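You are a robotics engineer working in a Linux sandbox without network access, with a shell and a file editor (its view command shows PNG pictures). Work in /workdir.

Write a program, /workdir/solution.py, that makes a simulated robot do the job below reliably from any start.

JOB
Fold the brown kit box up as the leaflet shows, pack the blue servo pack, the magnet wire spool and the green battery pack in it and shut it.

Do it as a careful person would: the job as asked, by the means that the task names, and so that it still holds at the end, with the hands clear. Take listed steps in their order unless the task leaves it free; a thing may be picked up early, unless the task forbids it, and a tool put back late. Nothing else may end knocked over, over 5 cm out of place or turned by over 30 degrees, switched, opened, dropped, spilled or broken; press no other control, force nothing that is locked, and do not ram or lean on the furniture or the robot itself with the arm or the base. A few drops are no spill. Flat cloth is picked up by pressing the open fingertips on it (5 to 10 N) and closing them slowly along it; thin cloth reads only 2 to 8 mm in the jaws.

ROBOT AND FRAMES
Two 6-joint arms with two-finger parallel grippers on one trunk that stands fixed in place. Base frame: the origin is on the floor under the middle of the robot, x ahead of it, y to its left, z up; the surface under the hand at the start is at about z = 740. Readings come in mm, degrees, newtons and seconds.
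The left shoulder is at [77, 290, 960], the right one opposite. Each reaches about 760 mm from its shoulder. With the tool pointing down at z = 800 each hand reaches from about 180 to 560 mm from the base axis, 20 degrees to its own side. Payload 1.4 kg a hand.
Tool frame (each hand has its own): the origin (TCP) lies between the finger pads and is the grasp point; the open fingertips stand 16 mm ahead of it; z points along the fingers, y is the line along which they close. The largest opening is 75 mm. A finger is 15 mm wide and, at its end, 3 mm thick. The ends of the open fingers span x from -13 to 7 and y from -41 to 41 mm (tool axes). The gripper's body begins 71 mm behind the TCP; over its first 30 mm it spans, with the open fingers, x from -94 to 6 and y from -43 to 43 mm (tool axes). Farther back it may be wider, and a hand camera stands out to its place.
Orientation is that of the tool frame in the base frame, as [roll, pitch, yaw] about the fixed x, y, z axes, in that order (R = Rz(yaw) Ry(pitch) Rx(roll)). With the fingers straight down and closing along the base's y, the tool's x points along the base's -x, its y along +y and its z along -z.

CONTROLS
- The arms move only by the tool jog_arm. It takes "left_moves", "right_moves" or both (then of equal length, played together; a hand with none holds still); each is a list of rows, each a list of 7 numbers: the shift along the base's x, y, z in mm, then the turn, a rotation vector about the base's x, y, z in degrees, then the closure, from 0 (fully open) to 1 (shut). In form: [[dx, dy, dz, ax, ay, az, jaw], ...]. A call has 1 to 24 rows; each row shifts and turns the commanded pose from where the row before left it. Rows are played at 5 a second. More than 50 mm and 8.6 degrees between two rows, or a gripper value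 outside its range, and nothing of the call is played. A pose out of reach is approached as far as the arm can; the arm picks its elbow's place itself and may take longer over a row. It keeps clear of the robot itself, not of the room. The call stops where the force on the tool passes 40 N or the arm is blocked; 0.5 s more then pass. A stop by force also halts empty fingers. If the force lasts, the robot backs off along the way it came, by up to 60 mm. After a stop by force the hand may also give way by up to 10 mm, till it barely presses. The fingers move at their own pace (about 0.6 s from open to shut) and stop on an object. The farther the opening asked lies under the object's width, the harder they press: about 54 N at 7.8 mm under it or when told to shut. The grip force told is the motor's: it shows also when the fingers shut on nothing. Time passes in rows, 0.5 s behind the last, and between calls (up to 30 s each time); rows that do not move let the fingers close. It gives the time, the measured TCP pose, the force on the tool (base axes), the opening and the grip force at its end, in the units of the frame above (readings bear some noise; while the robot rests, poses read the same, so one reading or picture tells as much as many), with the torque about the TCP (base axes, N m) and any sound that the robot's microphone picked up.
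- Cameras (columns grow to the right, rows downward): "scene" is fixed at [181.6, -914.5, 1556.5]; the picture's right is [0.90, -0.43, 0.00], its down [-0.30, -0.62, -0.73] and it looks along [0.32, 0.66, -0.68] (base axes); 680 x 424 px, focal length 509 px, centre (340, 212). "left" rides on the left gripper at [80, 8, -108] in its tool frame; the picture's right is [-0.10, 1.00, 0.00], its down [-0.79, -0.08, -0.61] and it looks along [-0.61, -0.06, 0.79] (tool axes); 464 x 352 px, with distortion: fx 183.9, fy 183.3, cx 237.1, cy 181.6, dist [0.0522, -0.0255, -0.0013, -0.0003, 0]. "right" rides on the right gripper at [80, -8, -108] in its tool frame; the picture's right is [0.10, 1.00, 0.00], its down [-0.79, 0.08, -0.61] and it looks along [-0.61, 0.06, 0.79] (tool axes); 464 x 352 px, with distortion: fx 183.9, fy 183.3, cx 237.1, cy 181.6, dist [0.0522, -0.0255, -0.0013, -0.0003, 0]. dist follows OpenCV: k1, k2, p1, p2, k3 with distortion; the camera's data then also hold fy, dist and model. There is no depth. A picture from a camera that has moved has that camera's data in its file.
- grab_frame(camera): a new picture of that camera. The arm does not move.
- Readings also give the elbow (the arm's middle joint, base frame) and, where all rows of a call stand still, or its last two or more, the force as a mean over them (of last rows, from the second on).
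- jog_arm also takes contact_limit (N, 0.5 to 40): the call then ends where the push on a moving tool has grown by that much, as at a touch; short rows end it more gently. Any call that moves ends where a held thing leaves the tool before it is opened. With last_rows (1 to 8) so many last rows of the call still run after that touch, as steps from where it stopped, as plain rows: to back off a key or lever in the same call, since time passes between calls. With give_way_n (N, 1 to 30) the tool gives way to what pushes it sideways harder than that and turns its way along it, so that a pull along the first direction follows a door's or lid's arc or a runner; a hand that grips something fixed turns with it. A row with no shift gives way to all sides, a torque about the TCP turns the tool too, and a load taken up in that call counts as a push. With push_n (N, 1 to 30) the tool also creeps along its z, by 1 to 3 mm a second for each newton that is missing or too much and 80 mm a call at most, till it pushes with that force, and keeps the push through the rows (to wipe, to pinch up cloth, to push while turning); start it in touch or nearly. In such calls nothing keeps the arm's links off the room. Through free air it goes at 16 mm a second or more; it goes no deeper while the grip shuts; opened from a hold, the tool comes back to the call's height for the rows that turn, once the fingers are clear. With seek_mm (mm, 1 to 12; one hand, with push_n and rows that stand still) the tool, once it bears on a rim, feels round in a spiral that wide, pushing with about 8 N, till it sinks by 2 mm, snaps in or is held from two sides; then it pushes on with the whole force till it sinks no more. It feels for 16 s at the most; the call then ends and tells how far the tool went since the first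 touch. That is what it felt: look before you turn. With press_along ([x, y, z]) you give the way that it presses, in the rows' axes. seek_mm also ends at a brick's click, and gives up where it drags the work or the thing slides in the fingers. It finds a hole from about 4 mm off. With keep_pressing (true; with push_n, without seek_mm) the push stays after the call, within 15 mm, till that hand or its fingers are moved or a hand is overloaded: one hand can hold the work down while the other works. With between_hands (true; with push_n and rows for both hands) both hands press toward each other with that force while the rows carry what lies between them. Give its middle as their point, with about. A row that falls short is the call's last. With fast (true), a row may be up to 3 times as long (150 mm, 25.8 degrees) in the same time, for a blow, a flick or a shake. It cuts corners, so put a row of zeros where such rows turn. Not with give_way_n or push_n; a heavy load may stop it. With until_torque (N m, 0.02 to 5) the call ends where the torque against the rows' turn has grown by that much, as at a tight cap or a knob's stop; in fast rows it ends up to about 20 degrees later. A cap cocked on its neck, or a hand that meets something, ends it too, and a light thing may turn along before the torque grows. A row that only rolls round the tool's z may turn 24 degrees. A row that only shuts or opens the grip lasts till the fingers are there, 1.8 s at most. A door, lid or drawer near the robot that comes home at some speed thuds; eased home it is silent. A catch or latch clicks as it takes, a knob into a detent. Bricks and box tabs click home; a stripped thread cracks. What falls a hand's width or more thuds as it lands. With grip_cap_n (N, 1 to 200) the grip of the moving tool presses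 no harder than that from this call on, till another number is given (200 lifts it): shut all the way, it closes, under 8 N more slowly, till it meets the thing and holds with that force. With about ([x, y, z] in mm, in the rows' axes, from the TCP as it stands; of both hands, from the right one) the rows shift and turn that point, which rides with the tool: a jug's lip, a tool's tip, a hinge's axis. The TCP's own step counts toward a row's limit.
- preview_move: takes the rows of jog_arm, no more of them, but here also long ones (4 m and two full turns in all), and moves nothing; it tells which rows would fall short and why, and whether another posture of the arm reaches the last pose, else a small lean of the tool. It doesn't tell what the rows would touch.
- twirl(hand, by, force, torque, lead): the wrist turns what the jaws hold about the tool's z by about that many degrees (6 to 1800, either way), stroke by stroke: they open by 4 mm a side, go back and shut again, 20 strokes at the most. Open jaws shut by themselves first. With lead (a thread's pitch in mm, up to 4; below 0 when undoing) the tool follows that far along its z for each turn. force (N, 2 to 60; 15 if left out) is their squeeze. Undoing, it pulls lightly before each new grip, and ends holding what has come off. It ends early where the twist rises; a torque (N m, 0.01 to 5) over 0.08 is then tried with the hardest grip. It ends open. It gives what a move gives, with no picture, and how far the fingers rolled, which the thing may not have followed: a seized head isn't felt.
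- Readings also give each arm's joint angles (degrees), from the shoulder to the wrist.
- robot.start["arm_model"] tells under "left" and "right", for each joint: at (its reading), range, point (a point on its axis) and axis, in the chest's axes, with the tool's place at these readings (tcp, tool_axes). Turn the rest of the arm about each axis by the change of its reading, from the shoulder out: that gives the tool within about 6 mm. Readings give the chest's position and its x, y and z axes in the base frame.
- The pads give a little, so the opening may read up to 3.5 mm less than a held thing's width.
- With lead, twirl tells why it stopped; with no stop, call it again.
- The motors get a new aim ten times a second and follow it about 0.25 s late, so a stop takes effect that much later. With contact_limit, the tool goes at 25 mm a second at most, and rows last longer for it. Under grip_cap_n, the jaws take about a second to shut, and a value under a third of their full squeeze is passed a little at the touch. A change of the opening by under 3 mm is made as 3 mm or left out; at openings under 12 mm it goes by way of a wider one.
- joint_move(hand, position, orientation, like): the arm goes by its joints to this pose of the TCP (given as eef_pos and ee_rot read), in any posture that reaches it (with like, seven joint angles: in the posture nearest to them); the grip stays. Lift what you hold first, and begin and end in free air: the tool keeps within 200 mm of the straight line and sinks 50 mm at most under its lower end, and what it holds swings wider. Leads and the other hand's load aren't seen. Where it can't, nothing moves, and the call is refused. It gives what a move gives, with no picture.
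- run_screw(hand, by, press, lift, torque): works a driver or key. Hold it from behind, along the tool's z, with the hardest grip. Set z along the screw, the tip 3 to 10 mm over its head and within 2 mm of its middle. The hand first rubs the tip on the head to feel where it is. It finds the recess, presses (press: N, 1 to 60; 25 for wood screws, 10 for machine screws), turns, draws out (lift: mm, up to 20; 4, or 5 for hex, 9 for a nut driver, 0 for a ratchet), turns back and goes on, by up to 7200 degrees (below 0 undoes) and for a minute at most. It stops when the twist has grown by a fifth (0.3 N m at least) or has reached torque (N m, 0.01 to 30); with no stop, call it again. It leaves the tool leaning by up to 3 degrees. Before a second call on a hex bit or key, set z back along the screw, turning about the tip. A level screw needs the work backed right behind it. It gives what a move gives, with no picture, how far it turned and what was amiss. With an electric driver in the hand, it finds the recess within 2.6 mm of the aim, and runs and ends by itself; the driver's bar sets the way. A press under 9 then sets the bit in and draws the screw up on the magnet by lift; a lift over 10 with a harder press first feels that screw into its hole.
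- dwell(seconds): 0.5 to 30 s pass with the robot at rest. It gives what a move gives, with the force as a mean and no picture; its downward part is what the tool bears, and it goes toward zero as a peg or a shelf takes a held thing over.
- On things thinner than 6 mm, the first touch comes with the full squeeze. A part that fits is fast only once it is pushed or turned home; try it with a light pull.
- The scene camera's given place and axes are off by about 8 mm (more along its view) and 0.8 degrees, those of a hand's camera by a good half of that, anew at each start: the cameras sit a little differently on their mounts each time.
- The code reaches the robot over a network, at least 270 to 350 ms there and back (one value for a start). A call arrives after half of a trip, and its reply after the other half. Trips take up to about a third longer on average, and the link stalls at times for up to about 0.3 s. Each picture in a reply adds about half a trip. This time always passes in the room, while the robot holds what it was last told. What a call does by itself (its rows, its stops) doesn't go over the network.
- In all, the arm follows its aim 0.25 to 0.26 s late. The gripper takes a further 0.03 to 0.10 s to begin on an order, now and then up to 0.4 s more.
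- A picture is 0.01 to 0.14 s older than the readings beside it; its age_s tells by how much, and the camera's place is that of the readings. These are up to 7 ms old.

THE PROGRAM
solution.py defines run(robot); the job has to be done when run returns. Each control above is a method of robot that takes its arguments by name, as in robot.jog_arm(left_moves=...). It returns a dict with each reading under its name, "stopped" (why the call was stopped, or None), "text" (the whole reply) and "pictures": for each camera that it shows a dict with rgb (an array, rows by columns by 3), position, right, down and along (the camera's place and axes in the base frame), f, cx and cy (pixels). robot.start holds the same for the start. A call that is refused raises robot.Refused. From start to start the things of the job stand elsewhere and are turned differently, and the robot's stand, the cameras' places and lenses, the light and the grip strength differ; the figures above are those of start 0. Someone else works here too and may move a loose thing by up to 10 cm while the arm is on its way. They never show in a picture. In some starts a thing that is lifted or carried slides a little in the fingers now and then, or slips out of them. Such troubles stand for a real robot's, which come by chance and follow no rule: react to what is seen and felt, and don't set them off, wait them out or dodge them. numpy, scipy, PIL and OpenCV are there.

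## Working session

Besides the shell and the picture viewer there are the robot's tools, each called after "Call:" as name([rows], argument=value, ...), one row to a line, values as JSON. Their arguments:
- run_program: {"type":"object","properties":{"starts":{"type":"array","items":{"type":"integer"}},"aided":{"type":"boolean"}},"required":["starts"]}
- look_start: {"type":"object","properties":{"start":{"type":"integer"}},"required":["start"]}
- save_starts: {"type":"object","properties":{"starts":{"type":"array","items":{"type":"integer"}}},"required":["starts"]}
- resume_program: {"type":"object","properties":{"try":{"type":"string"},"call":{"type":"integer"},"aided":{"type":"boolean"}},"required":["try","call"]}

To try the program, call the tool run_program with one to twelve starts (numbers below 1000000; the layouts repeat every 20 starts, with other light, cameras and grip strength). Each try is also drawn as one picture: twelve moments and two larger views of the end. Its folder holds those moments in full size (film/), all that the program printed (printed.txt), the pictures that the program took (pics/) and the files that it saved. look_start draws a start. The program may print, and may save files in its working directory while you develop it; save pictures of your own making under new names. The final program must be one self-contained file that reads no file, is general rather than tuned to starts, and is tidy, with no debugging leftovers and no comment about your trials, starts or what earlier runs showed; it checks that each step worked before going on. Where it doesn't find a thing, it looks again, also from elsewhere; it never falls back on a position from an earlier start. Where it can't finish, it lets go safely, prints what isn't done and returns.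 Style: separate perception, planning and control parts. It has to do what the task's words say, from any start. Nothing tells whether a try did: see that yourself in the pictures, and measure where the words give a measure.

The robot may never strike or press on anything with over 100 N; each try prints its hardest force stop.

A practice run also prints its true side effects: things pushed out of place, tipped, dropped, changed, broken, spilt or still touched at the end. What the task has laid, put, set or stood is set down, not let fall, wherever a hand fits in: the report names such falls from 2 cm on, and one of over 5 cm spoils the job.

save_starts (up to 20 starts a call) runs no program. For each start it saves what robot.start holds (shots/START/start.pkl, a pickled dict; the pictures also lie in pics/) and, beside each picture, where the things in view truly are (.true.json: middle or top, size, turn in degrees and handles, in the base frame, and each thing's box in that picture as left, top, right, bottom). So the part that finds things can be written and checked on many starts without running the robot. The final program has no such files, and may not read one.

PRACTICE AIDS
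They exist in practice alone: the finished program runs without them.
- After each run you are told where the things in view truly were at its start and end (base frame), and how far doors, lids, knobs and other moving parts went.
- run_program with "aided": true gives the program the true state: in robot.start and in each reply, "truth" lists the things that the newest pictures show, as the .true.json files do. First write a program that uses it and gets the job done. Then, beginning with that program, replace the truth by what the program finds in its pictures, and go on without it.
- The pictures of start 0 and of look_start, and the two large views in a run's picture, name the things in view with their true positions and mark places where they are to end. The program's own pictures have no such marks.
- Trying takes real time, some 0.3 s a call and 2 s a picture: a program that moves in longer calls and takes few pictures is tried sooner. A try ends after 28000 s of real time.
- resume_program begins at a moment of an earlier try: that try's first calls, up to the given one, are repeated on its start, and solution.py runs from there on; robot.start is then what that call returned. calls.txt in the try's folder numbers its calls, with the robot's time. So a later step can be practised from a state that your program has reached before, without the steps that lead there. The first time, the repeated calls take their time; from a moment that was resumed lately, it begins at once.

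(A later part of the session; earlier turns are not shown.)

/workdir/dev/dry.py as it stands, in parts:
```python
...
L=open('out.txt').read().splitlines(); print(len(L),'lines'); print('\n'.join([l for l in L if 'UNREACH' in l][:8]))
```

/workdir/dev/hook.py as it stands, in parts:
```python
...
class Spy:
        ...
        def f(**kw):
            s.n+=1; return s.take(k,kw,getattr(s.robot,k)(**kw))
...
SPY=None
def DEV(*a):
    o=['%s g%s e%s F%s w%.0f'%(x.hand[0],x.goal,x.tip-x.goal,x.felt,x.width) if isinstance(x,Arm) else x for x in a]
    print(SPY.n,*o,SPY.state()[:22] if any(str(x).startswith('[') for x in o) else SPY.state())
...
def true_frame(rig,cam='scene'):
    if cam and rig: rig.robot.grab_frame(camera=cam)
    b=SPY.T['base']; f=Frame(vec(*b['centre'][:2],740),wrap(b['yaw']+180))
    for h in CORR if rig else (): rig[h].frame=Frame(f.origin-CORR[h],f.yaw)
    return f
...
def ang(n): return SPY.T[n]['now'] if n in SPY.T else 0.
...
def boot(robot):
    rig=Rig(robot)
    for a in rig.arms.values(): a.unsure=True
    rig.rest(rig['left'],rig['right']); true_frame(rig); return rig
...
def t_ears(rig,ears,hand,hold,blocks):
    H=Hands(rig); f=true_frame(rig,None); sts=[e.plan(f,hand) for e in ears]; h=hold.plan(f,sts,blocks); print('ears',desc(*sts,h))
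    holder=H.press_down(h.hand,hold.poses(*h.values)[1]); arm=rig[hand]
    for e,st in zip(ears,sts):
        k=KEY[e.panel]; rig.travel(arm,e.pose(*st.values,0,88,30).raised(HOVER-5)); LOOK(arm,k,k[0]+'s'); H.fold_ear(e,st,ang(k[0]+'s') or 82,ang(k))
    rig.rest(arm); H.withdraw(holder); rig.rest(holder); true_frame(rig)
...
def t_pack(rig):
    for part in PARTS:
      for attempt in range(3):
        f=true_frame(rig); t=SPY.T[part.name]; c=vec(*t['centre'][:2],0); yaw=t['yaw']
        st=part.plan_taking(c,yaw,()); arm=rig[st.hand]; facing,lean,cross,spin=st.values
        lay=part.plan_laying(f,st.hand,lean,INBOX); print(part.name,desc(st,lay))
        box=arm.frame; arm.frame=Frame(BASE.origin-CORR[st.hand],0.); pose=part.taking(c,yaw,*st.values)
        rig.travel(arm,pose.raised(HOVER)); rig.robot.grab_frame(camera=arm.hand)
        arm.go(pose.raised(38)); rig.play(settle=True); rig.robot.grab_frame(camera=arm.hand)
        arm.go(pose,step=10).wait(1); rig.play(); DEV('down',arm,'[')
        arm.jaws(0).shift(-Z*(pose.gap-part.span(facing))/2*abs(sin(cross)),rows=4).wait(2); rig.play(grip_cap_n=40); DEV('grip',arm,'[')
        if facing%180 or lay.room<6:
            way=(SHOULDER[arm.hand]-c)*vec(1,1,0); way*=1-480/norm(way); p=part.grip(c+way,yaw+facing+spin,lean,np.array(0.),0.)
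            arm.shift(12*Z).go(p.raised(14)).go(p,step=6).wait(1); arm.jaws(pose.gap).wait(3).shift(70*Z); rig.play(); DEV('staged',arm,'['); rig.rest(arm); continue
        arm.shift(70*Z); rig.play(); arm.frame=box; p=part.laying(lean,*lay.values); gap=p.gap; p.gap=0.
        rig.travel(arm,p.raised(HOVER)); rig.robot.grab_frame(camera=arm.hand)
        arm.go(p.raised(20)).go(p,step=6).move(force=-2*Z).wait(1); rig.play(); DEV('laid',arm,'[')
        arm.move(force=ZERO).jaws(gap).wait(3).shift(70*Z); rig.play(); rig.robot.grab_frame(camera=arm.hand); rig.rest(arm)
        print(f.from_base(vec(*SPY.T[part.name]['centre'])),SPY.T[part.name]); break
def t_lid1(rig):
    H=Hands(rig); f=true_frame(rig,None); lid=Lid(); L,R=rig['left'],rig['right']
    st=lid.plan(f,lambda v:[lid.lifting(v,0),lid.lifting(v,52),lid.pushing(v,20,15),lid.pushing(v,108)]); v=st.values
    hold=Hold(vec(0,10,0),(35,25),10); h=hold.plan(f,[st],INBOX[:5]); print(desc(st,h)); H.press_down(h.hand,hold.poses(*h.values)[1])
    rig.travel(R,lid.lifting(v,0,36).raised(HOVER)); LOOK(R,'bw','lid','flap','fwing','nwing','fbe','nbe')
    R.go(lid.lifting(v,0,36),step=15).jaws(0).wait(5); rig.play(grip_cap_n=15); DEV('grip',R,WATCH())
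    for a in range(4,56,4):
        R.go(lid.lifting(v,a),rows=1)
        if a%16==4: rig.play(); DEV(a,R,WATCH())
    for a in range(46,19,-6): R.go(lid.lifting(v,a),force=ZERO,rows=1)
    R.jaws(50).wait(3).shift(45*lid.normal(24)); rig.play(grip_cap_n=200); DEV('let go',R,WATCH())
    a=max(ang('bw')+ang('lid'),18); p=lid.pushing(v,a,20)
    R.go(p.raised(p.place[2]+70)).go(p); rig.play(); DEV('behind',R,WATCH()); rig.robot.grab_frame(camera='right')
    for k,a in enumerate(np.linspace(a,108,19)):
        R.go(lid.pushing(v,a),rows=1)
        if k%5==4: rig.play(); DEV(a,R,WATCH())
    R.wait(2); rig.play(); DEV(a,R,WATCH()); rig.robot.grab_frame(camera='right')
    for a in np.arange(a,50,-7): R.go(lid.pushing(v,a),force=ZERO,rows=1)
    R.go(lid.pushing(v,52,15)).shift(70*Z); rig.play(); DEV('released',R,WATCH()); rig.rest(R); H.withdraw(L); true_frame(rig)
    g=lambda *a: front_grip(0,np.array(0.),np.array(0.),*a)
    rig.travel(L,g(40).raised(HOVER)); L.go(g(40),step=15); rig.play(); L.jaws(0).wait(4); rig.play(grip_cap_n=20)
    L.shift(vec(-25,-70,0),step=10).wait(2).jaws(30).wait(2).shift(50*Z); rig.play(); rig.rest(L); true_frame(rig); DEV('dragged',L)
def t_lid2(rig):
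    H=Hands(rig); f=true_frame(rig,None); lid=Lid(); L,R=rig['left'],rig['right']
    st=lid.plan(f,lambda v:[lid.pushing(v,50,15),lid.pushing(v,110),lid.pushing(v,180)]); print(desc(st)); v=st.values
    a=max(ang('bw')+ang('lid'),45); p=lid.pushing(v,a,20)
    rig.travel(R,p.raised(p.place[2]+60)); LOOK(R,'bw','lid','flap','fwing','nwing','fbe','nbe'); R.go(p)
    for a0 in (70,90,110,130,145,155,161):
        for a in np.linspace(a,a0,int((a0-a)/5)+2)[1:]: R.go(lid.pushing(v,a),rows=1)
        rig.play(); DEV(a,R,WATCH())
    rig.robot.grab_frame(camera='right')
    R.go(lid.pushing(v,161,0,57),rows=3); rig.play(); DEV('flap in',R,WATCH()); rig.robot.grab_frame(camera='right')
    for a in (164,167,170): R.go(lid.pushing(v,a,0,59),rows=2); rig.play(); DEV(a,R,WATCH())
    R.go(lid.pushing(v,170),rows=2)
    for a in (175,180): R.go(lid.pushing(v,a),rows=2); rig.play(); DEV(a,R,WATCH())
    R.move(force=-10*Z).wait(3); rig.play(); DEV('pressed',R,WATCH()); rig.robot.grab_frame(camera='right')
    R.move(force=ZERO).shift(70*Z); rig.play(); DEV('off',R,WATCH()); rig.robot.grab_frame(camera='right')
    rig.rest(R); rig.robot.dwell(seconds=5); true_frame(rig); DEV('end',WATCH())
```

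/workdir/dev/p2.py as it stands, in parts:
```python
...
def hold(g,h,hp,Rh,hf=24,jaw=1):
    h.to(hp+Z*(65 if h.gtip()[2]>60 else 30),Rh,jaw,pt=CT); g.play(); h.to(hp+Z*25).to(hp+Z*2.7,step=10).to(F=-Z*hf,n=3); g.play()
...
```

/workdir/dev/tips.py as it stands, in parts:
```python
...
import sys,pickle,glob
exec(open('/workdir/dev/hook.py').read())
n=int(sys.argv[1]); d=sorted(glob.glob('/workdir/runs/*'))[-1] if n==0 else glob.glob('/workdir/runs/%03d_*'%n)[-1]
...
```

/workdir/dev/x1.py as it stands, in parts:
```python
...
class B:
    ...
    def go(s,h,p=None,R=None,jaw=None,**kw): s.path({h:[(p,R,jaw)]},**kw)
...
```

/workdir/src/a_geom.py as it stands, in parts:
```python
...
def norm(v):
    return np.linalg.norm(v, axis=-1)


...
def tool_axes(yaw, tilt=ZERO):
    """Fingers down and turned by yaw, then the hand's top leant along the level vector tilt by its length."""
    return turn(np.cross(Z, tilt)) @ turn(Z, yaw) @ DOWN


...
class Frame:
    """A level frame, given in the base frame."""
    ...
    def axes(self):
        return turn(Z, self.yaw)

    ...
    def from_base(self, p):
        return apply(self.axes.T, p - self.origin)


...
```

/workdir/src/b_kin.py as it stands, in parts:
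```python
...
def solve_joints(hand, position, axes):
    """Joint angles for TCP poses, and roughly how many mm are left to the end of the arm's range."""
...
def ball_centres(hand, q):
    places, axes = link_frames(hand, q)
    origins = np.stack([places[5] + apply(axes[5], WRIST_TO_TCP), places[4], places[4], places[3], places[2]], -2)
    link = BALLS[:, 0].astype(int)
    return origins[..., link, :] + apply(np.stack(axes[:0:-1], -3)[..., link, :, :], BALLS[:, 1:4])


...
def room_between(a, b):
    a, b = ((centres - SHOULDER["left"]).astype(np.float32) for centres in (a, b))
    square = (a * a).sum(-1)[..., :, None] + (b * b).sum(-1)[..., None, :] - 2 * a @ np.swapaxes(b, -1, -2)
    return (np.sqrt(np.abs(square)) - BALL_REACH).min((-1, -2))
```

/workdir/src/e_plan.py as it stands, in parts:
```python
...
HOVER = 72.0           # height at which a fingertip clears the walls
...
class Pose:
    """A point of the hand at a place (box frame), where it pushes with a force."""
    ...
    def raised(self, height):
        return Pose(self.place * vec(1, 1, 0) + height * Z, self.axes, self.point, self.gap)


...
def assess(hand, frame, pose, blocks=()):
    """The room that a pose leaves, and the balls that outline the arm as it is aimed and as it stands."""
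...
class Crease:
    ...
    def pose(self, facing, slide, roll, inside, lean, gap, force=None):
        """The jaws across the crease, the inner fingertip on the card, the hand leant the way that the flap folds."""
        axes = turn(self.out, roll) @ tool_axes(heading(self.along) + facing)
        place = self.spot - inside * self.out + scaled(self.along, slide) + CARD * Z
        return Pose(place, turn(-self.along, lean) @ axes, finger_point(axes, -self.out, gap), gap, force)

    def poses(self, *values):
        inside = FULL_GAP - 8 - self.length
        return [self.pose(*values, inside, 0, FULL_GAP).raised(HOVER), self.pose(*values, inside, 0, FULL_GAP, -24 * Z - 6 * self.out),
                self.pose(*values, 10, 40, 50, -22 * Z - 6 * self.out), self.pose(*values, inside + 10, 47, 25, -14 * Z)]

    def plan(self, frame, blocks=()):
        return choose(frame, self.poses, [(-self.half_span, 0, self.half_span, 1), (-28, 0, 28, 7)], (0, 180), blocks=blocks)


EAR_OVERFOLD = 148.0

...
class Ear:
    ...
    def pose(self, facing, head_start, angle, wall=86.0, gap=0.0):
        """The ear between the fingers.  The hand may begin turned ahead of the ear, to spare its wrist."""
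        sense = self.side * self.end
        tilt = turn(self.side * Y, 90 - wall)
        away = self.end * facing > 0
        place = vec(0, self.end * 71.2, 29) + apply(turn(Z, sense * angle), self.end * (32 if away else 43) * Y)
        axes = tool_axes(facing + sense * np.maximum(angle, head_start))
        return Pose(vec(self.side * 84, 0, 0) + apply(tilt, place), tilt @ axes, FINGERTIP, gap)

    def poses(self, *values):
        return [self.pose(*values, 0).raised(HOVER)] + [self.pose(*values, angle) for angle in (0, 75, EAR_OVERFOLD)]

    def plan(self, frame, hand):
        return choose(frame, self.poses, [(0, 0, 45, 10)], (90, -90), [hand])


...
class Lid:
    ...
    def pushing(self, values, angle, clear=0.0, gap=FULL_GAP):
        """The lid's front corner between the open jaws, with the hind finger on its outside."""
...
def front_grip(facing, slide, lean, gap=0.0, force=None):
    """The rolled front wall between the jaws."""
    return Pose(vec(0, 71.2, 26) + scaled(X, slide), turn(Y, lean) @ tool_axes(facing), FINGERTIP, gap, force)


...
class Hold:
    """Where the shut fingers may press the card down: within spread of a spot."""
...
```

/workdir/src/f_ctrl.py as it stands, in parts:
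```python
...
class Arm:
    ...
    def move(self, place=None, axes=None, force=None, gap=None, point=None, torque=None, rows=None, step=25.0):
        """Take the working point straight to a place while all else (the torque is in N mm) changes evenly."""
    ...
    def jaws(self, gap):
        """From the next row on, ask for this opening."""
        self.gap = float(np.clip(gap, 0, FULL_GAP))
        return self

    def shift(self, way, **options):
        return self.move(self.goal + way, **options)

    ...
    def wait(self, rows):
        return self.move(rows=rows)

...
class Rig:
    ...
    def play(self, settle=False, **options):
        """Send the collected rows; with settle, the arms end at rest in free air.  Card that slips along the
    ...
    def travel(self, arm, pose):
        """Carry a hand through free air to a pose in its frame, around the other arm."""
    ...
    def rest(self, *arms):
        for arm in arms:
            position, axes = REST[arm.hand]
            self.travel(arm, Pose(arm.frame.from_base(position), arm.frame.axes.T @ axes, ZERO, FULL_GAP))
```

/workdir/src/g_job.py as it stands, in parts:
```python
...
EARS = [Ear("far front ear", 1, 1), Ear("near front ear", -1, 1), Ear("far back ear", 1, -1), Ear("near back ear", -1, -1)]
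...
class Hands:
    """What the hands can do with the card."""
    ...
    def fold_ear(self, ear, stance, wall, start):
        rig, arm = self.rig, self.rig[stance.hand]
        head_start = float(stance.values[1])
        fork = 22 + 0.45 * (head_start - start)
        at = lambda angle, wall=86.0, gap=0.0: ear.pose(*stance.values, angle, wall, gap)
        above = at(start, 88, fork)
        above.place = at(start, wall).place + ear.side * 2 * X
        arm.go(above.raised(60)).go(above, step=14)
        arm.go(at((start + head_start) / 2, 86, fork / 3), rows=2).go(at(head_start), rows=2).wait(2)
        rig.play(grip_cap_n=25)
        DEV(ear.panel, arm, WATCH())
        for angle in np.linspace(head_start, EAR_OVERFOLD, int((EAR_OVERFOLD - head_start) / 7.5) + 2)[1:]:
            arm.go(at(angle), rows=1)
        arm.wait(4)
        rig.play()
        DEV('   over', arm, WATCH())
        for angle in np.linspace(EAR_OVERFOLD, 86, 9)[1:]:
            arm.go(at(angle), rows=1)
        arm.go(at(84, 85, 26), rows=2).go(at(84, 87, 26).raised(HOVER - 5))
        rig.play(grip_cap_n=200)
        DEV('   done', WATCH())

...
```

```bash
cd /workdir; ./o | cut -c1-150
```

```text
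r [  0. -27.] room2 | l [ 0.  -3.4  6.   6.1 -2.3 18.9] room14
10 grip r g[ -27.  -262.7   17.4] e[-2.7  0.1 -1.3] F[-2.1 -0.2  3.1] w3 [0,-0,90,?,71,81,78] B(373,62,741)-3/0 flap
11 4 r g[ -27.  -261.2   29.8] e[-2.9 -1.6  1.2] F[ 0.1  1.5 -2. ] w3 [3,2,88,?,71,81,78] B(373,62,741)-3/0 flap
12 20 r g[ -27.  -246.9   77.5] e[-0.7 -2.   2.2] F[-2.6 -0.3 -1.4] w3 [13,9,86,?,71,81,78] B(374,61,741)-2/0 flap
13 36 r g[ -27.  -223.6  121.4] e[-0.6 -1.3  2. ] F[-1.5 -0.9 -3.4] w3 [20,19,73,?,71,81,78] B(374,61,742)-2/0 flap
14 52 r g[ -27.  -189.   159.7] e[ 0.4 -0.9 -2.1] F[-4.3 -3.4 -4.8] w3 [23,35,54,?,71,81,79] B(374,61,742)-2/0 flap
15 let go r g[ -27.  -226.   124.2] e[4.9 0.8 1. ] F[ 0.5  0.5 -1.8] w50 [4,11,83,?,71,81,79] B(373,61,741)-3/0 iw=9
16 behind r g[ -27.  -255.8   23.7] e[-7.7 -5.  -1.1] F[-0.4 -2.1  1.8] w75 [1,8,83,?,71,81,79] B(373,61,741)-3/0 flap
18 38.0 r g[ -27.  -212.1   91.3] e[ -7.  -16.5   0.4] F[-2.  -6.5  1.5] w75 [4,35,90,?,71,81,79] B(373,61,741)-3/0 flap
19 63.0 r g[ -27.  -155.7  142.6] e[-6.4  1.8  4.8] F[-3.1 -2.3 -0.7] w75 [14,62,91,?,71,81,79] B(373,61,741)-3/0 flap
20 88.0 r g[-27.  -88.4 163.7] e[-0.1  5.9  3.1] F[-4.2 -2.5 -1.3] w75 [3,22,91,?,71,81,79] B(373,61,741)-3/0 iw=9
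21 108.0 r g[-27.  -40.6 159.4] e[-0.6  3.2  0.7] F[-4.8 -2.5 -1.2] w75 [3,22,?,79,71,81,79] B(373,61,741)-3/0 iw=9
23 released r g[ -27.  -193.   185.3] e[ 5.5 -0.2  0.8] F[ 0.3 -0.4 -1.6] w75 [3,22,91,?,71,81,79] B(373,61,741)-3/0 iw=9
32 dragged l g[-76.8 352.5 184. ] e[-1.2  2.9  0.6] F[ 3.1  0.9 -0.4] w74 B(343,-6,741)-4/0 flap=91 nwing=71 lid=22 fwing=79 bw=3 nbe=79 wt=82
green battery pack r [180.    7.9   0.2   0.1] room25 | r [ 0.  -0.5] room19
38 down r g[ 528.7 -127.1    4.1] e[2.8 1.  3.4] F[0.1 0.7 2.8] w56 [ B(343,-6,741)-4/0 fwin
39 grip r g[ 528.7 -127.1    4. ] e[3.1 1.3 2.3] F[-2.7 -0.8  4.2] w32 [ B(343,-6,741)-4/0 fwin
43 laid r g[40.  -2.5  6.7] e[0.3 0.5 4.3] F[-0.4 -0.   6.2] w32 [ B(343,-6,741)-4/0 fs=8
[38.2 -1.3 14. ] {'name': 'green battery pack', 'centre': [381.0, -10.0, 754.0], 'size': [60.0, 32.0, 22.0], 'yaw': -95.0, 'tilt': 0, 'foot_top_z': [7
blue servo pack l [  0. -22.   7.   6.] room17 | l [ 0. -5.] room-7
52 down l g[598.4  99.5   8.1] e[ 0.3 -0.9  1.8] F[-0.4  1.3  2.8] w68 [ B(343,-6,741)-4/0 flap
53 grip l g[598.4  99.5   6.7] e[ 0.4 -0.8  0.3] F[-4.2  1.7  1.4] w44 [ B(343,-6,741)-4/0 flap
54 staged l g[511.6 130.4  74. ] e[ 2.6 -1.3  0.2] F[ 0.7 -0.8 -1.4] w68 [ B(343,-6,741)-4/0 ffe=
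blue servo pack l [180.    0.1   0.    0. ] room38 | l [ 0. -0.] room11
61 down l g[512.3 138.7   4. ] e[ 0.8 -1.5  1.7] F[ 0.1 -0.8  1.7] w68 [ B(343,-6,741)-4/0 flap
62 grip l g[512.3 138.7   4. ] e[ 0.7 -1.4  0.9] F[-5.1  2.4  2.7] w44 [ B(343,-6,741)-4/0 flap
66 laid l g[-33.7 -30.    6.7] e[-0.5  0.6  2.9] F[-0.3 -0.   8.8] w44 [ B(343,-6,741)-4/0 nbe=
[-33.  -29.4  15. ] {'name': 'blue servo pack', 'centre': [308.0, -33.0, 755.0], 'size': [66.0, 44.0, 24.0], 'yaw': 177.0, 'tilt': 0, 'foot_top_z': [7
magnet wire spool r [ 0.  32.1 -0.4  6.1] room25 | r [  0.  -30.4] room17
75 down r g[598.9 -18.6   4.3] e[0.2 2.  2.3] F[-1.2  1.1  2.3] w72 [ B(343,-6,741)-4/0 fs=8
76 grip r g[598.9 -18.6   4.2] e[0.4 1.1 0.3] F[-0.9  1.2  2.4] w47 [ B(343,-6,741)-4/0 fs=8
78 NOTE [('stopped in row 1 (right hand)', 'the held thing left the tool; the commanded pose is now the measured one')]
81 laid r g[-21.5  28.9   6.7] e[ 0.5 -5.  -4.7] F[0.2 0.6 3.5] w0 [ B(343,-6,741)-4/0 iw=9
[261.2   6.2  11. ] {'name': 'magnet wire spool', 'centre': [604.0, -18.0, 751.0], 'size': [48.0, 48.0, 23.0], 'yaw': 2.0, 'tilt': 0, 'foot_top_z': [7
r [ 0. -0.] room47
87 70.0 r g[  -0.  -137.9  151.5] e[-0.1  7.2  1.8] F[-1.2 -0.4 -2.2] w75 [3,22,91,79,71,81,79] B(343,-6,741)-4/0 flap
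88 90.0 r g[ -0.  -82.7 164.1] e[-1.2  6.2  3.1] F[-3.8 -1.9 -0.7] w75 [3,22,?,79,71,81,79] B(343,-6,741)-4/0 fbe=
89 110.0 r g[ -0.  -36.8 158.1] e[-2.4  4.7  0.2] F[-3.3 -2.8 -0.7] w75 [3,?,?,79,?,81,79] B(343,-6,741)-4/0 wt=8
90 130.0 r g[ -0.  -10.7 128.6] e[-0.2  7.3 -0.4] F[-3.2 -4.9 -1.4] w75 [3,22,?,?,?,81,79] B(343,-6,741)-4/0 wt=8
91 145.0 r g[ -0.   -0.8 103.8] e[ 1.2  4.3 -1.3] F[-4.8 -4.4 -0.5] w75 [3,22,?,?,?,81,79] B(343,-6,741)-4/0 wt=8
92 155.0 r g[-0.   1.3 87.4] e[ 1.2  4.5 -1.4] F[-4.5 -6.5 -1.5] w75 [3,22,?,?,?,81,79] B(343,-6,741)-4/0 wt=8
93 161.0 r g[-0.   1.6 78.2] e[2.1 4.  1.2] F[-0.1 -0.1  2.2] w75 [3,22,?,?,?,81,79] B(343,-6,741)-4/0 wt=8
95 flap in r g[-0.   1.6 78.2] e[-0.4  1.8 -9.5] F[ 4.6  4.7 -0.9] w57 [3,22,?,?,?,81,79] B(343,-6,741)-4/0 wt=8
97 164 r g[-0.   3.  74.2] e[-1.2  1.8 -5.6] F[-2.1 -4.1  0. ] w60 [3,22,?,?,?,81,79] B(343,-6,741)-4/0 wt=8
98 167 r g[-0.   4.1 70.1] e[ 0.8  4.  -2.5] F[ 0.  -0.6  0.8] w60 [3,22,?,?,?,81,79] B(343,-6,741)-4/0 wt=8
99 170 r g[-0.   5.  65.9] e[ 0.4  2.3 -1.5] F[0.6 0.2 1.5] w60 [3,22,?,?,?,81,79] B(343,-6,741)-4/0 wt=8
100 175 r g[-0.   6.1 59. ] e[2.  1.7 0.6] F[-0.1 -1.1  0.7] w75 [3,22,?,?,?,81,79] B(343,-6,741)-4/0 wt=8
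101 180 r g[-0.   6.5 51.9] e[1.7 1.  0.8] F[-0.7  0.2  2.1] w75 [3,22,?,?,?,81,79] B(343,-6,741)-4/0 wt=8
102 pressed r g[-0.   6.5 51.9] e[ -1.3  -3.  -23.5] F[ 0.3 -0.7  0.7] w75 [3,22,?,?,?,81,79] B(343,-6,741)-4/0 iw=9
104 off r g[ -0.    6.5 121.9] e[ 4.8  2.5 -5.9] F[ 1.   0.2 -2.3] w75 [4,22,?,?,?,81,79] B(343,-6,741)-4/0 wt=8
108 end [4,22,91,79,71,?,79] B(343,-6,741)-4/0 flap
end None
```

```bash
cd /workdir; python - <<'E'
p='src/e_plan.py'; s=open(p).read()
s=s.replace("EAR_OVERFOLD = 148.0","EAR_OVERFOLD = 166.0").replace("self.end * (32 if away else 43) * Y","self.end * (42 if away else 50) * Y")
s=s.replace("axes = tool_axes(facing + sense * np.maximum(angle, head_start))","axes = tool_axes(facing + sense * np.maximum(min(angle, 158), head_start))")
open(p,'w').write(s)
p='src/g_job.py'; s=open(p).read()
s=s.replace("head_start = float(stance.values[1])","head_start = max(float(stance.values[1]), start)").replace("np.linspace(EAR_OVERFOLD, 86, 9)[1:]","np.linspace(EAR_OVERFOLD, 92, 10)[1:]").replace("arm.go(at(84, 85, 26), rows=2).go(at(84, 87, 26).raised(HOVER - 5))","arm.go(at(90, 85, 26), rows=2).go(at(90, 87, 26).raised(HOVER - 5))")
open(p,'w').write(s)
s=open('dev/hook.py').read()
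s=s.replace("rig.travel(arm,e.pose(*st.values,0,88,30).raised(HOVER-5))","rig.travel(arm,e.pose(*st.values,max(ang(k),0),88,30).raised(HOVER-5))")
open('dev/hook.py','w').write(s)
E
cat > solution.py <<'E'
exec(open('/workdir/dev/hook.py').read())
@wrapped
def run(robot):
    rig=boot(robot); L=rig['left']
    g=lambda *a: front_grip(0,np.array(0.),np.array(0.),*a)
    H=Hands(rig); f=true_frame(rig,None); arm=rig['right']
    rig.travel(L,g(40).raised(HOVER)); L.go(g(40),step=15); rig.play(); L.jaws(0).wait(4); rig.play(grip_cap_n=20)
    L.shift(vec(-10,-15,0),step=10).wait(2).jaws(30).wait(2).shift(50*Z); rig.play(); rig.rest(L); true_frame(rig)
    t_ears(rig,EARS[2:],'right',Hold(vec(0,71,50),(40,0.1),8),[])
    t_lid1(rig)
E
python dev/dry.py; grep -E "room|ABORT" /tmp/dry/out.txt; tail -1 /tmp/dry/out.txt
```

```text
22 lines

ears r [90.  0.] room23 | r [-90.  24.] room24 | l [ 0.  18.6 -0.  83.8  3.5 18.2] room21
r [  0.  -29.7] room5 | l [ 0.  19.5  6.  -2.5 -7.7 19.9] room15
end 0.0
```

Call:
resume_program(try="049_start15", call=360, aided=true)

```text
start 15: the program ran to its end; ended at 905 s after 55 calls; force stops 0; side effects: none; picture: runs/053_start15/film.png
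truly, at the start (base frame, mm): brown kit box middle [370.0, 62.0, 741.0], turned -179.0 degrees; blue servo pack middle [599.0, 108.0, 752.0], turned 80.0 degrees; brown kit box inside top [370.0, 60.0, 743.0], turned -179.0 degrees; magnet wire spool middle [598.0, -19.0, 751.0], turned 16.0 degrees; green battery pack middle [564.0, -115.0, 751.0], turned -117.0 degrees; brown kit box right lid wing middle [276.0, -137.0, 741.0], turned to 0.0 degrees (shut 90.0, open 0.0); brown kit box right front ear middle [259.0, 160.0, 741.0], turned to -0.0 degrees (shut 90.0, open 0.0); brown kit box front wall middle [368.0, 161.0, 741.0], turned to -0.0 degrees (shut 90.0, open 0.0); brown kit box lid middle [374.0, -132.0, 741.0], turned to 0.0 degrees (shut 90.0, open 0.0); brown kit box wall top middle [367.0, 189.0, 741.0], turned to -0.0 degrees (shut 90.0, open 0.0); brown kit box right side middle [261.0, 59.0, 741.0], turned to -0.0 degrees (shut 90.0, open 0.0); brown kit box right back ear middle [264.0, -39.0, 741.0], turned to 0.0 degrees (shut 90.0, open 0.0); brown kit box inner wall middle [367.0, 216.0, 741.0], turned to 0.0 degrees (shut 90.0, open 0.0); brown kit box back wall middle [372.0, -38.0, 741.0], turned to -0.0 degrees (shut 90.0, open 0.0); brown kit box lid flap middle [376.0, -221.0, 741.0], turned to 0.0 degrees (shut 90.0, open 0.0); brown kit box left lid wing middle [472.0, -133.0, 741.0], turned to 0.0 degrees (shut 90.0, open 0.0)
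truly, at the end (base frame, mm): brown kit box middle [350.0, -31.0, 742.0], turned -179.0 degrees; blue servo pack middle [599.0, 108.0, 752.0], turned 80.0 degrees; brown kit box inside top [350.0, -32.0, 743.0], turned -179.0 degrees; magnet wire spool middle [598.0, -19.0, 751.0], turned 16.0 degrees; green battery pack middle [530.0, -125.0, 751.0], turned -122.0 degrees; brown kit box lid flap middle [355.0, -273.0, 816.0], turned to 91.3 degrees (shut 90.0, open 0.0); red t-shirt middle [345.0, 402.0, 775.0], its own corners (two of the hem, then the upper outer ends) [[300.0, 396.0, 743.0], [340.0, 389.0, 741.0], [391.0, 329.0, 741.0], [325.0, 503.0, 741.0]], the middle of its top edge [399.0, 416.0, 747.0], 20% lying open; folded blue t-shirt middle [398.0, -350.0, 771.0], turned -89.0 degrees; brown kit box right lid wing middle [268.0, -215.0, 787.0], turned to 70.9 degrees (shut 90.0, open 0.0); folded blue t-shirt middle [400.0, -338.0, 750.0], turned -91.0 degrees; brown kit box lid middle [354.0, -218.0, 769.0], turned to 23.9 degrees (shut 90.0, open 0.0); brown kit box left lid wing middle [437.0, -212.0, 787.0], turned to 78.6 degrees (shut 90.0, open 0.0); brown kit box right back ear middle [292.0, -115.0, 767.0], turned to 63.1 degrees (shut 90.0, open 0.0); blue tray middle [329.0, -570.0, 757.0], turned -90.0 degrees; brown kit box back wall middle [352.0, -130.0, 742.0], turned to -0.3 degrees (shut 90.0, open 0.0); brown kit box left back ear middle [409.0, -101.0, 767.0], turned to 88.8 degrees (shut 90.0, open 0.0)
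truly, parts that move: brown kit box right lid wing turns from 90 (shut) to 0 (open) degrees: 0 at the start, 0 to 71 on the way, 70.9 at the end; brown kit box right front ear turns from 90 (shut) to 0 (open) degrees: -0 at the start, -0 to 89.9 on the way, 89.6 at the end; brown kit box front wall turns from 90 (shut) to 0 (open) degrees: -0 at the start, -0 to 90.2 on the way, 89.4 at the end; brown kit box lid turns from 90 (shut) to 0 (open) degrees: 0 at the start, 0 to 65 on the way, 23.9 at the end; brown kit box wall top turns from 90 (shut) to 0 (open) degrees: -0 at the start, -0 to 84.4 on the way, 84.4 at the end; brown kit box right side turns from 90 (shut) to 0 (open) degrees: -0 at the start, -0 to 91.6 on the way, 88.9 at the end; brown kit box right back ear turns from 90 (shut) to 0 (open) degrees: 0 at the start, 0 to 109.1 on the way, 63.1 at the end; brown kit box inner wall turns from 90 (shut) to 0 (open) degrees: 0 at the start, 0 to 98.8 on the way, 94.8 at the end
```

```bash
cd /workdir; ./o | cut -c1-150
```

```text
ears r [90.  0.] room26 | r [-90.   28.2] room24 | l [ 0.  17.3  0.  86.5  4.4 19.2] room23
16 far back ear r g[ 36.8 -79.4  32.4] e[1.  0.1 2. ] F[-1.5 -1.6  0.7] w2 [81,89] B(366,46,742)-3/0 wt=8
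17    over r g[ 74.  -22.7  29.8] e[-4.2 -2.9  4.4] F[-7.2 -5.8  1.5] w2 [158,89] B(368,44,742)-2/1 wt=8
18    done [89,89] B(368,44,741)-2/0 wt=8
21 near back ear r g[-45.1 -80.1  31.8] e[ 1.   0.6 -0. ] F[4.2 3.6 0.1] w2 [76,89] B(368,44,741)-2/0 wt=8
22 NOTE [('right hand out of reach, approached as far as the arm can', 'row 7 (row 7: the arm would meet the other arm; short by 3.0 mm and 4.0 degree
22    over r g[-75.9 -30.4  29.6] e[ 37.4 -28.2   5.1] F[-1.  -4.1  0.4] w2 [109,89] B(372,43,743)2/1 wt=82
23 NOTE [('the right forearm leant on something, up to 7 N', '')]
23    done [62,92] B(373,43,741)2/0 wt=82
r [  0.  -28.8] room10 | l [  0.   16.   10.7  -3.6 -10.4  24.2] room13
33 grip r g[ -28.8 -262.7   17.4] e[-0.4  0.8 -0.8] F[0.7 0.7 3.7] w3 [0,-0,90,?,71,89,?] B(373,42,741)2/0 flap=
34 4 r g[ -28.8 -261.2   29.8] e[ 0.2 -1.3 -2.1] F[-0.8  1.7 -2.2] w3 [2,2,89,79,71,89,?] B(373,42,741)2/0 flap=
35 20 r g[ -28.8 -246.9   77.5] e[ 0.7 -0.8  0.6] F[-3.7  0.1 -2. ] w3 [8,15,85,79,71,89,?] B(373,42,741)2/0 flap=
36 36 r g[ -28.8 -223.6  121.4] e[ 2.4  0.7 -2.4] F[-0.5  0.7 -5.6] w3 [8,34,70,?,71,89,62] B(373,42,742)2/0 flap=
37 52 r g[ -28.8 -189.   159.7] e[ 2.9  3.  -4.1] F[-4.4 -1.3 -5.1] w3 [8,52,49,?,71,89,63] B(373,41,744)3/2 flap=
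38 let go r g[ -28.8 -226.   124.2] e[ 7.9  1.6 -1.1] F[-0.3  0.2 -1.6] w50 [-0,19,85,?,71,89,63] B(372,40,742)2/0 iw=96
39 behind r g[ -28.8 -254.5   27.5] e[-6.2 -2.6  0.1] F[-0.1  0.   1.4] w75 [-0,19,85,79,71,89,?] B(372,40,741)2/0 flap=
41 39.01111111111111 r g[ -28.8 -210.3   93.8] e[3.8 0.1 0.4] F[ 0.8 -0.8 -3.4] w75 [7,39,85,79,71,89,63] B(372,40,741)2/0 flap=
42 63.650000000000006 r g[ -28.8 -154.1  143.5] e[3.4 2.9 2.5] F[-0.6 -1.6 -2.1] w75 [7,65,85,79,71,89,63] B(372,40,741)2/0 iw=96
43 88.28888888888889 r g[-28.8 -87.6 163.8] e[2.7 5.  3.1] F[-4.6 -1.6 -1.1] w75 [-0,24,91,79,71,89,63] B(372,40,741)2/0 iw=96
44 108.0 r g[-28.8 -40.6 159.4] e[2.2 3.6 1.5] F[-5.5 -3.  -1.6] w75 [-0,24,91,79,71,89,63] B(372,40,741)2/0 iw=96
46 released r g[ -28.8 -193.   185.3] e[6.3 0.1 0.8] F[-0.3  0.4 -1.5] w75 [-0,24,91,?,71,89,63] B(372,40,741)2/0 iw=96
55 dragged l g[-52.3 383.  184. ] e[-1.3  1.3  2. ] F[ 3.7 -0.7  1.4] w75 B(350,-31,742)1/0 flap=91 nwing=71 lid=24 fwing=79 nbe=63 fbe=89
end None
```

```bash
cd /workdir; python - <<'E'
p='src/e_plan.py'; s=open(p).read()
s=s.replace("for angle in (0, 75, EAR_OVERFOLD)]","for angle in (0, 45, 75, 105, 135, EAR_OVERFOLD)]")
open(p,'w').write(s)
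s=open('dev/hook.py').read()
s=s.replace("print(f.from_base(vec(*SPY.T[part.name]['centre'])),SPY.T[part.name]); break","at=f.from_base(vec(*SPY.T[part.name]['centre'])); print(at)\n        if norm(at)<80: break").replace("for attempt in range(3):","for attempt in range(4):")
open('dev/hook.py','w').write(s)
E
sed -i 's/    t_lid1(rig)/    t_lid1(rig); t_pack(rig); t_lid2(rig)/; s/Hold(vec(0,71,50),(40,0.1),8)/Hold(vec(0,71,50),(60,0.1),8)/' solution.py
python dev/dry.py; grep -E "room|ABORT" /tmp/dry/out.txt | head -3; tail -1 /tmp/dry/out.txt
```

```text
91 lines

ears r [90.  0.] room23 | r [-90.  24.] room24 | l [ 0.  40.7  0.  99.4 25.2 19.4] room25
r [  0.  -29.7] room5 | l [ 0.  19.5  6.  -2.5 -7.7 19.9] room15
green battery pack r [180.   18.    0.7  -0.1] room24 | r [ 0.  -0.3] room-20
end 0.0
```

```bash
cd /workdir; cat > /tmp/w.py <<'E'
exec(open('/workdir/dev/hook.py').read())
L=pickle.load(open('/workdir/runs/053_start15/log.pkl','rb'))
def meas(r,h): return vec(*r[h+'_eef_pos']),Rotation.from_euler('xyz',r[h+'_ee_rot'],degrees=True).as_matrix()
for i in (21,22,23):
    r=L[i][2]; b={h:ball_centres(h,solve_joints(h,*meas(r,h))[0]) for h in HANDS}
    d=norm(b['left'][:,None]-b['right'][None])-BALL_REACH; k=np.unravel_index(d.argmin(),d.shape)
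    print(i,d.min(),BALLS[k[0]],BALLS[k[1]],[v for a,v in r.items() if 'reach' in a or 'leant' in a])
f=Frame(vec(366,46,740),-3); e=EARS[3]; hold=Hold(vec(0,71,50),(40,0.1),8)
hb=assess('left',f,hold.poses(0,*map(np.array,(17.3,0.,86.5,4.4,19.2)))[1])[1]
for a in range(60,170,10):
    b=assess('right',f,e.pose(-90,np.array(28.2),a))[1]; print(a,[room_between(o,b[1]).round(0) for o in hb])
E
python /tmp/w.py
```

```text
21 32.56812096556499 [   0.   95.    2. -125.   10.] [  2. -84.  20.  -4.  12.] []
22 -6.98938440444325 [   0.   95.    2. -125.   10.] [  2. -68.   0.  11.  29.] ['row 7 (row 7: the arm would meet the other arm; short by 3.0 mm and 4.0 degrees)', '']
23 82.67929059537776 [   0.   90.   -4. -107.    4.] [  0.   1.  60. -66.   5.] ['']
60 [np.float32(64.0), np.float32(55.0)]
70 [np.float32(52.0), np.float32(41.0)]
80 [np.float32(38.0), np.float32(26.0)]
90 [np.float32(23.0), np.float32(11.0)]
100 [np.float32(8.0), np.float32(-4.0)]
110 [np.float32(-7.0), np.float32(-16.0)]
120 [np.float32(-19.0), np.float32(-30.0)]
130 [np.float32(-19.0), np.float32(-22.0)]
140 [np.float32(-6.0), np.float32(-5.0)]
150 [np.float32(10.0), np.float32(13.0)]
160 [np.float32(24.0), np.float32(24.0)]
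```

Call:
resume_program(try="049_start15", call=360, aided=true)

```text
start 15: the program ran to its end; ended at 1046 s after 129 calls; force stops 0; side effects: none; picture: runs/054_start15/film.png
truly, at the start (base frame, mm): brown kit box middle [370.0, 62.0, 741.0], turned -179.0 degrees; blue servo pack middle [599.0, 108.0, 752.0], turned 80.0 degrees; brown kit box inside top [370.0, 60.0, 743.0], turned -179.0 degrees; magnet wire spool middle [598.0, -19.0, 751.0], turned 16.0 degrees; green battery pack middle [564.0, -115.0, 751.0], turned -117.0 degrees; brown kit box right lid wing middle [276.0, -137.0, 741.0], turned to 0.0 degrees (shut 90.0, open 0.0); brown kit box right front ear middle [259.0, 160.0, 741.0], turned to -0.0 degrees (shut 90.0, open 0.0); brown kit box front wall middle [368.0, 161.0, 741.0], turned to -0.0 degrees (shut 90.0, open 0.0); brown kit box lid middle [374.0, -132.0, 741.0], turned to 0.0 degrees (shut 90.0, open 0.0); brown kit box wall top middle [367.0, 189.0, 741.0], turned to -0.0 degrees (shut 90.0, open 0.0); brown kit box right side middle [261.0, 59.0, 741.0], turned to -0.0 degrees (shut 90.0, open 0.0); brown kit box right back ear middle [264.0, -39.0, 741.0], turned to 0.0 degrees (shut 90.0, open 0.0); brown kit box inner wall middle [367.0, 216.0, 741.0], turned to 0.0 degrees (shut 90.0, open 0.0); brown kit box back wall middle [372.0, -38.0, 741.0], turned to -0.0 degrees (shut 90.0, open 0.0); brown kit box lid flap middle [376.0, -221.0, 741.0], turned to 0.0 degrees (shut 90.0, open 0.0); brown kit box left lid wing middle [472.0, -133.0, 741.0], turned to 0.0 degrees (shut 90.0, open 0.0)
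truly, at the end (base frame, mm): brown kit box middle [340.0, -24.0, 741.0], turned 176.0 degrees; blue servo pack middle [305.0, -51.0, 755.0], turned 176.0 degrees; brown kit box inside top [340.0, -26.0, 743.0], turned 176.0 degrees; magnet wire spool middle [321.0, 6.0, 754.0], turned 50.0 degrees; green battery pack middle [379.0, -24.0, 754.0], turned -94.0 degrees; brown kit box lid flap middle [324.0, -274.0, 808.0], turned to 91.2 degrees (shut 90.0, open 0.0); red t-shirt middle [345.0, 402.0, 775.0], its own corners (two of the hem, then the upper outer ends) [[300.0, 396.0, 743.0], [340.0, 389.0, 741.0], [391.0, 329.0, 741.0], [325.0, 503.0, 741.0]], the middle of its top edge [399.0, 416.0, 747.0], 20% lying open; folded blue t-shirt middle [398.0, -350.0, 771.0], turned -89.0 degrees; brown kit box right lid wing middle [243.0, -206.0, 789.0], turned to 70.9 degrees (shut 90.0, open 0.0); folded blue t-shirt middle [400.0, -338.0, 750.0], turned -91.0 degrees; brown kit box lid middle [328.0, -213.0, 771.0], turned to -0.0 degrees (shut 90.0, open 0.0); brown kit box left lid wing middle [411.0, -216.0, 790.0], turned to 78.6 degrees (shut 90.0, open 0.0); blue tray middle [329.0, -570.0, 757.0], turned -90.0 degrees; brown kit box back wall middle [334.0, -122.0, 748.0], turned to 14.6 degrees (shut 90.0, open 0.0); brown kit box right back ear middle [278.0, -93.0, 767.0], turned to 87.5 degrees (shut 90.0, open 0.0); brown kit box left back ear middle [392.0, -99.0, 767.0], turned to 88.8 degrees (shut 90.0, open 0.0)
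truly, parts that move: brown kit box right lid wing turns from 90 (shut) to 0 (open) degrees: 0 at the start, 0 to 71 on the way, 70.9 at the end; brown kit box right front ear turns from 90 (shut) to 0 (open) degrees: -0 at the start, -0 to 89.7 on the way, 89.6 at the end; brown kit box front wall turns from 90 (shut) to 0 (open) degrees: -0 at the start, -0 to 89.6 on the way, 89.4 at the end; brown kit box lid turns from 90 (shut) to 0 (open) degrees: 0 at the start, -2 to 10.9 on the way, -0 at the end; brown kit box wall top turns from 90 (shut) to 0 (open) degrees: -0 at the start, -0 to 83.2 on the way, 83.2 at the end; brown kit box right side turns from 90 (shut) to 0 (open) degrees: -0 at the start, -0 to 88.8 on the way, 88.8 at the end; brown kit box right back ear turns from 90 (shut) to 0 (open) degrees: 0 at the start, 0 to 156.7 on the way, 87.5 at the end; brown kit box inner wall turns from 90 (shut) to 0 (open) degrees: 0 at the start, 0 to 98.8 on the way, 95.9 at the end
```

```bash
cd /workdir; ./o | cut -c1-150
```

```text
ears r [90.  0.] room26 | r [-90.   28.3] room24 | l [ 0.  39.1  0.  96.3 22.9 17.2] room26
16 far back ear r g[ 36.8 -79.4  32.4] e[ 0.1 -0.   2.3] F[-5.2 -3.   0.7] w2 [80,89] B(365,46,741)-3/0 fbe=
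17    over r g[ 74.  -22.7  29.8] e[-3.9 -2.   4.1] F[-6.6 -5.2  1. ] w2 [158,89] B(367,44,742)-2/0 fbe=
18    done [89,89] B(367,44,741)-2/0 wt=8
21 near back ear r g[-45.1 -80.1  31.8] e[ 0.7  0.8 -0.5] F[3.1 2.5 0.1] w2 [76,89] B(367,44,741)-2/0 nbe=
22    over r g[-75.9 -30.4  29.6] e[ 5.9 -0.7  5.9] F[4.  3.4 2.5] w3 [157,89] B(365,44,744)-3/2 nbe=
23    done [88,89] B(365,44,741)-3/0 wt=8
r [  0.  -22.9] room8 | l [ 0.   4.3 20.6 10.2 -3.6 11.7] room11
32 grip r g[ -22.9 -262.7   17.4] e[-1.1  0.8 -0.4] F[-0.8 -0.   3.4] w3 [?,-0,90,?,71,89,88] B(365,44,741)-3/0 flap
33 4 r g[ -22.9 -261.2   29.8] e[-1.2 -1.7 -2.7] F[-0.9  2.3 -2.1] w3 [?,1,89,?,71,89,88] B(365,44,741)-3/0 flap
34 20 r g[ -22.9 -246.9   77.5] e[-0.1 -2.1 -0.9] F[-2.3  0.5 -1.1] w3 [?,8,88,?,71,89,88] B(365,44,741)-3/0 flap
35 36 r g[ -22.9 -223.6  121.4] e[ 0.6 -2.8  0.3] F[ 0.8 -0.6 -3.3] w3 [?,11,76,?,71,89,88] B(365,44,742)-3/0 flap
36 52 r g[ -22.9 -189.   159.7] e[ 0.7 -4.   0.6] F[-2.6 -3.1 -2.5] w3 [?,11,61,?,71,89,88] B(365,44,742)-3/0 flap
37 let go r g[ -22.9 -226.   124.2] e[ 4.8  0.  -3.6] F[-0.4 -0.6 -1.8] w50 [?,-1,89,?,71,89,88] B(365,44,741)-3/0 iw=9
38 behind r g[ -22.9 -255.8   23.7] e[-6.1 -4.3  0.8] F[-0.4 -1.3  1.4] w75 [?,-2,95,?,71,89,88] B(365,44,741)-3/0 iw=9
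40 38.0 r g[ -22.9 -212.1   91.3] e[ 2.  -2.  -1.2] F[-1.2 -0.1 -2.2] w75 [?,-0,100,79,71,89,88] B(365,44,741)-3/0 iw=9
41 63.0 r g[ -22.9 -155.7  142.6] e[1.4 5.1 1.2] F[-0.9 -0.6 -3. ] w75 [12,-0,91,?,71,89,88] B(365,44,741)-3/0 iw=9
42 88.0 r g[-22.9 -88.4 163.7] e[1.6 3.7 1.3] F[-3.5 -1.7 -1.3] w75 [12,-0,?,79,71,89,88] B(365,44,741)-3/0 iw=9
43 108.0 r g[-22.9 -40.6 159.4] e[ 0.1  1.9 -0.8] F[-4.3 -3.4 -0.6] w75 [12,-0,?,79,71,89,88] B(365,44,741)-3/0 iw=9
45 released r g[ -22.9 -193.   185.3] e[ 3.8  0.2 -1.1] F[-0.3  0.9 -1.5] w75 [12,-0,91,?,71,89,88] B(365,44,741)-3/0 iw=9
54 dragged l g[-75.  369.7 184. ] e[-2.6  1.6  2.4] F[2.5 0.2 0.5] w74 B(340,-23,741)-4/0 flap=91 nwing=71 fwing=79 bw=15 nbe=88 fbe=89
green battery pack r [180.    7.9   0.2   0.1] room25 | r [ 0.  -0.5] room19
60 down r g[ 528.7 -127.1    4.1] e[1.2 1.9 3.9] F[0.  0.7 1.2] w56 [ B(340,-23,741)-4/0 fbe
61 grip r g[ 528.7 -127.1    4. ] e[1.3 2.  1.9] F[1.7 0.7 4.2] w32 [ B(340,-23,741)-4/0 fbe
65 laid r g[40.  -2.5  6.7] e[0.4 3.4 8.3] F[-1.8  0.4  6.7] w32 [ B(340,-23,741)-4/0 fs=
[38.9  2.7 14. ]
blue servo pack l [  0. -22.   7.   6.] room17 | l [ 0.  -2.1] room-12
74 down l g[598.4  99.5   8.1] e[-2.9  1.7 -1.2] F[-7.5  2.6  3.8] w68 [ B(340,-23,741)-4/0 fla
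75 grip l g[598.4  99.5   6.7] e[-0.8  0.3 -0.4] F[-8.8  2.1  3.7] w45 [ B(340,-23,741)-4/0 fla
76 staged l g[511.6 130.4  74. ] e[ 5.3 -1.6 -0.6] F[ 0.9 -0.9 -2.2] w68 [ B(340,-23,741)-4/0 fla
blue servo pack l [180.    0.1   0.    0. ] room37 | l [ 0. -0.] room11
83 down l g[512.4 135.7   4. ] e[ 0.7 -2.3 -0.5] F[-1.   1.4  1.5] w68 [ B(340,-23,741)-4/0 fla
84 grip l g[512.4 135.7   4. ] e[-0.2 -2.1 -2.4] F[-4.4  2.3  2.4] w44 [ B(340,-23,741)-4/0 fla
88 laid l g[-33.7 -30.    6.7] e[-0.7  0.1  0.5] F[ 0.9 -1.1  6.5] w44 [ B(340,-23,741)-3/0 nbe
[-33.  -29.4  15. ]
magnet wire spool r [ 0.  32.1 -0.4  6.1] room25 | r [  0.  -30.4] room17
97 down r g[598.9 -18.6   4.3] e[1.3 2.2 5.9] F[-0.4  0.6  3. ] w72 [ B(340,-23,741)-3/0 fs=
98 grip r g[598.9 -18.6   4.2] e[2.1 1.6 5.5] F[-7.  -3.6  2.9] w46 [ B(340,-23,741)-3/0 fs=
102 laid r g[-21.5  28.9   6.7] e[2.2 1.8 6.6] F[-1.7 -2.   9.5] w46 [ B(340,-23,741)-3/0 iw=
[-20.5  29.   14. ]
r [ 0. -0.] room47
108 70.0 r g[  -0.  -137.9  151.5] e[-2.8  5.6  2.3] F[ 0.3  0.3 -2.4] w74 [15,-0,91,79,71,89,88] B(340,-23,741)-4/0 nbe
109 90.0 r g[ -0.  -82.7 164.1] e[-0.1  7.3  2.6] F[-3.5 -1.6 -0.4] w74 [15,-0,?,79,?,89,88] B(340,-23,741)-4/0 fbe
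110 110.0 r g[ -0.  -36.8 158.1] e[-0.4  6.8  1.6] F[-4.1 -2.5 -1.6] w74 [15,-0,?,?,?,89,88] B(340,-23,741)-4/0 wt=
111 130.0 r g[ -0.  -10.7 128.6] e[-0.1  7.2  0.1] F[-4.3 -3.7 -1.7] w74 [15,-0,?,?,?,89,88] B(340,-23,741)-4/0 wt=
112 145.0 r g[ -0.   -0.8 103.8] e[-0.   5.9 -1.2] F[-4.6 -4.3  0.2] w74 [15,-0,?,?,?,89,88] B(340,-23,741)-4/0 wt=
113 155.0 r g[-0.   1.3 87.4] e[ 0.2  7.1 -1.8] F[-4.  -5.4 -0.3] w74 [15,-0,?,?,?,89,88] B(340,-23,741)-4/0 wt=
114 161.0 r g[-0.   1.6 78.2] e[ 0.5  6.2 -1.8] F[-0.6 -0.3  1.7] w74 [15,-0,?,?,?,89,88] B(340,-23,741)-4/0 wt=
116 flap in r g[-0.   1.6 78.2] e[ 0.3  2.4 -9.5] F[ 4.   4.5 -0.7] w58 [15,-0,?,?,?,89,88] B(340,-23,741)-4/0 wt=
118 164 r g[-0.   3.  74.2] e[ 1.9  4.9 -5. ] F[-3.7 -3.6  0. ] w58 [15,-0,?,?,?,89,88] B(340,-23,741)-4/0 wt=
119 167 r g[-0.   4.1 70.1] e[ 3.3  5.9 -1.5] F[-1.2 -1.3  1.4] w58 [15,-0,?,?,?,89,88] B(340,-23,741)-4/0 wt=
120 170 r g[-0.   5.  65.9] e[ 2.5  4.  -2.2] F[-0.1 -0.   1.3] w58 [15,-0,?,?,?,89,88] B(340,-23,741)-4/0 wt=
121 175 r g[-0.   6.1 59. ] e[ 1.1  2.4 -3.1] F[-0.4 -1.1  0.7] w75 [15,-0,?,?,?,89,88] B(340,-23,741)-4/0 wt=
122 180 r g[-0.   6.5 51.9] e[ 1.3  1.9 -3. ] F[-1.4 -2.1  1.7] w75 [15,-0,?,?,?,89,88] B(340,-23,741)-4/0 wt=
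123 pressed r g[-0.   6.5 51.9] e[ -1.   -1.8 -23.9] F[ 1.4 -0.5  1.3] w75 [15,-0,?,?,?,89,88] B(340,-23,741)-4/0 iw=
125 off r g[ -0.    6.5 121.9] e[ 3.3  1.1 -4. ] F[ 0.7 -0.2 -1.4] w75 [15,-0,?,?,?,89,88] B(340,-24,741)-4/0 wt=
129 end [15,-0,91,79,71,89,88] B(340,-24,741)-4/0 fla
end None
```

```bash
cd /workdir; python - <<'E'
s=open('dev/hook.py').read()
s=s.replace("R.go(p.raised(p.place[2]+70)).go(p); rig.play(); DEV('behind'","R.go(p,place=None) if 0 else R.move(p.place-75*p.axes[:,2],p.axes,gap=75,point=p.point).go(p); rig.play(); DEV('behind'")
s=s.replace("a=max(ang('bw')+ang('lid'),45); p=lid.pushing(v,a,20)\n    rig.travel(R,p.raised(p.place[2]+60));","a=max(ang('bw')+ang('lid'),14); p=lid.pushing(v,a,12)\n    rig.travel(R,Pose(p.place-80*p.axes[:,2],p.axes,p.point,p.gap));")
s=s.replace("for a0 in (70,90,110,130,145,155,161):","for a0 in (40,70,90,110,130,145,155,161):").replace("lid.plan(f,lambda v:[lid.pushing(v,50,15)","lid.plan(f,lambda v:[lid.pushing(v,20,15)")
open('dev/hook.py','w').write(s)
E
cat > solution.py <<'E'
exec(open('/workdir/dev/hook.py').read())
@wrapped
def run(robot):
    rig=boot(robot); L=rig['left']
    g=lambda *a: front_grip(0,np.array(0.),np.array(0.),*a)
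    rig.travel(L,g(40).raised(HOVER)); L.go(g(40),step=15); rig.play(); L.jaws(0).wait(4); rig.play(grip_cap_n=20)
    L.shift(vec(-5,45,0),step=10).wait(2).jaws(30).wait(2).shift(50*Z); rig.play(); rig.rest(L); true_frame(rig)
    t_lid2(rig)
E
python dev/dry.py; grep -E "room|ABORT" /tmp/dry/out.txt | head -3; tail -1 /tmp/dry/out.txt; tail -1 runs/054_start15/calls.txt
```

```text
19 lines

r [  0. -35.] room20
end 0.0
489 1045.7 s grab_frame
```

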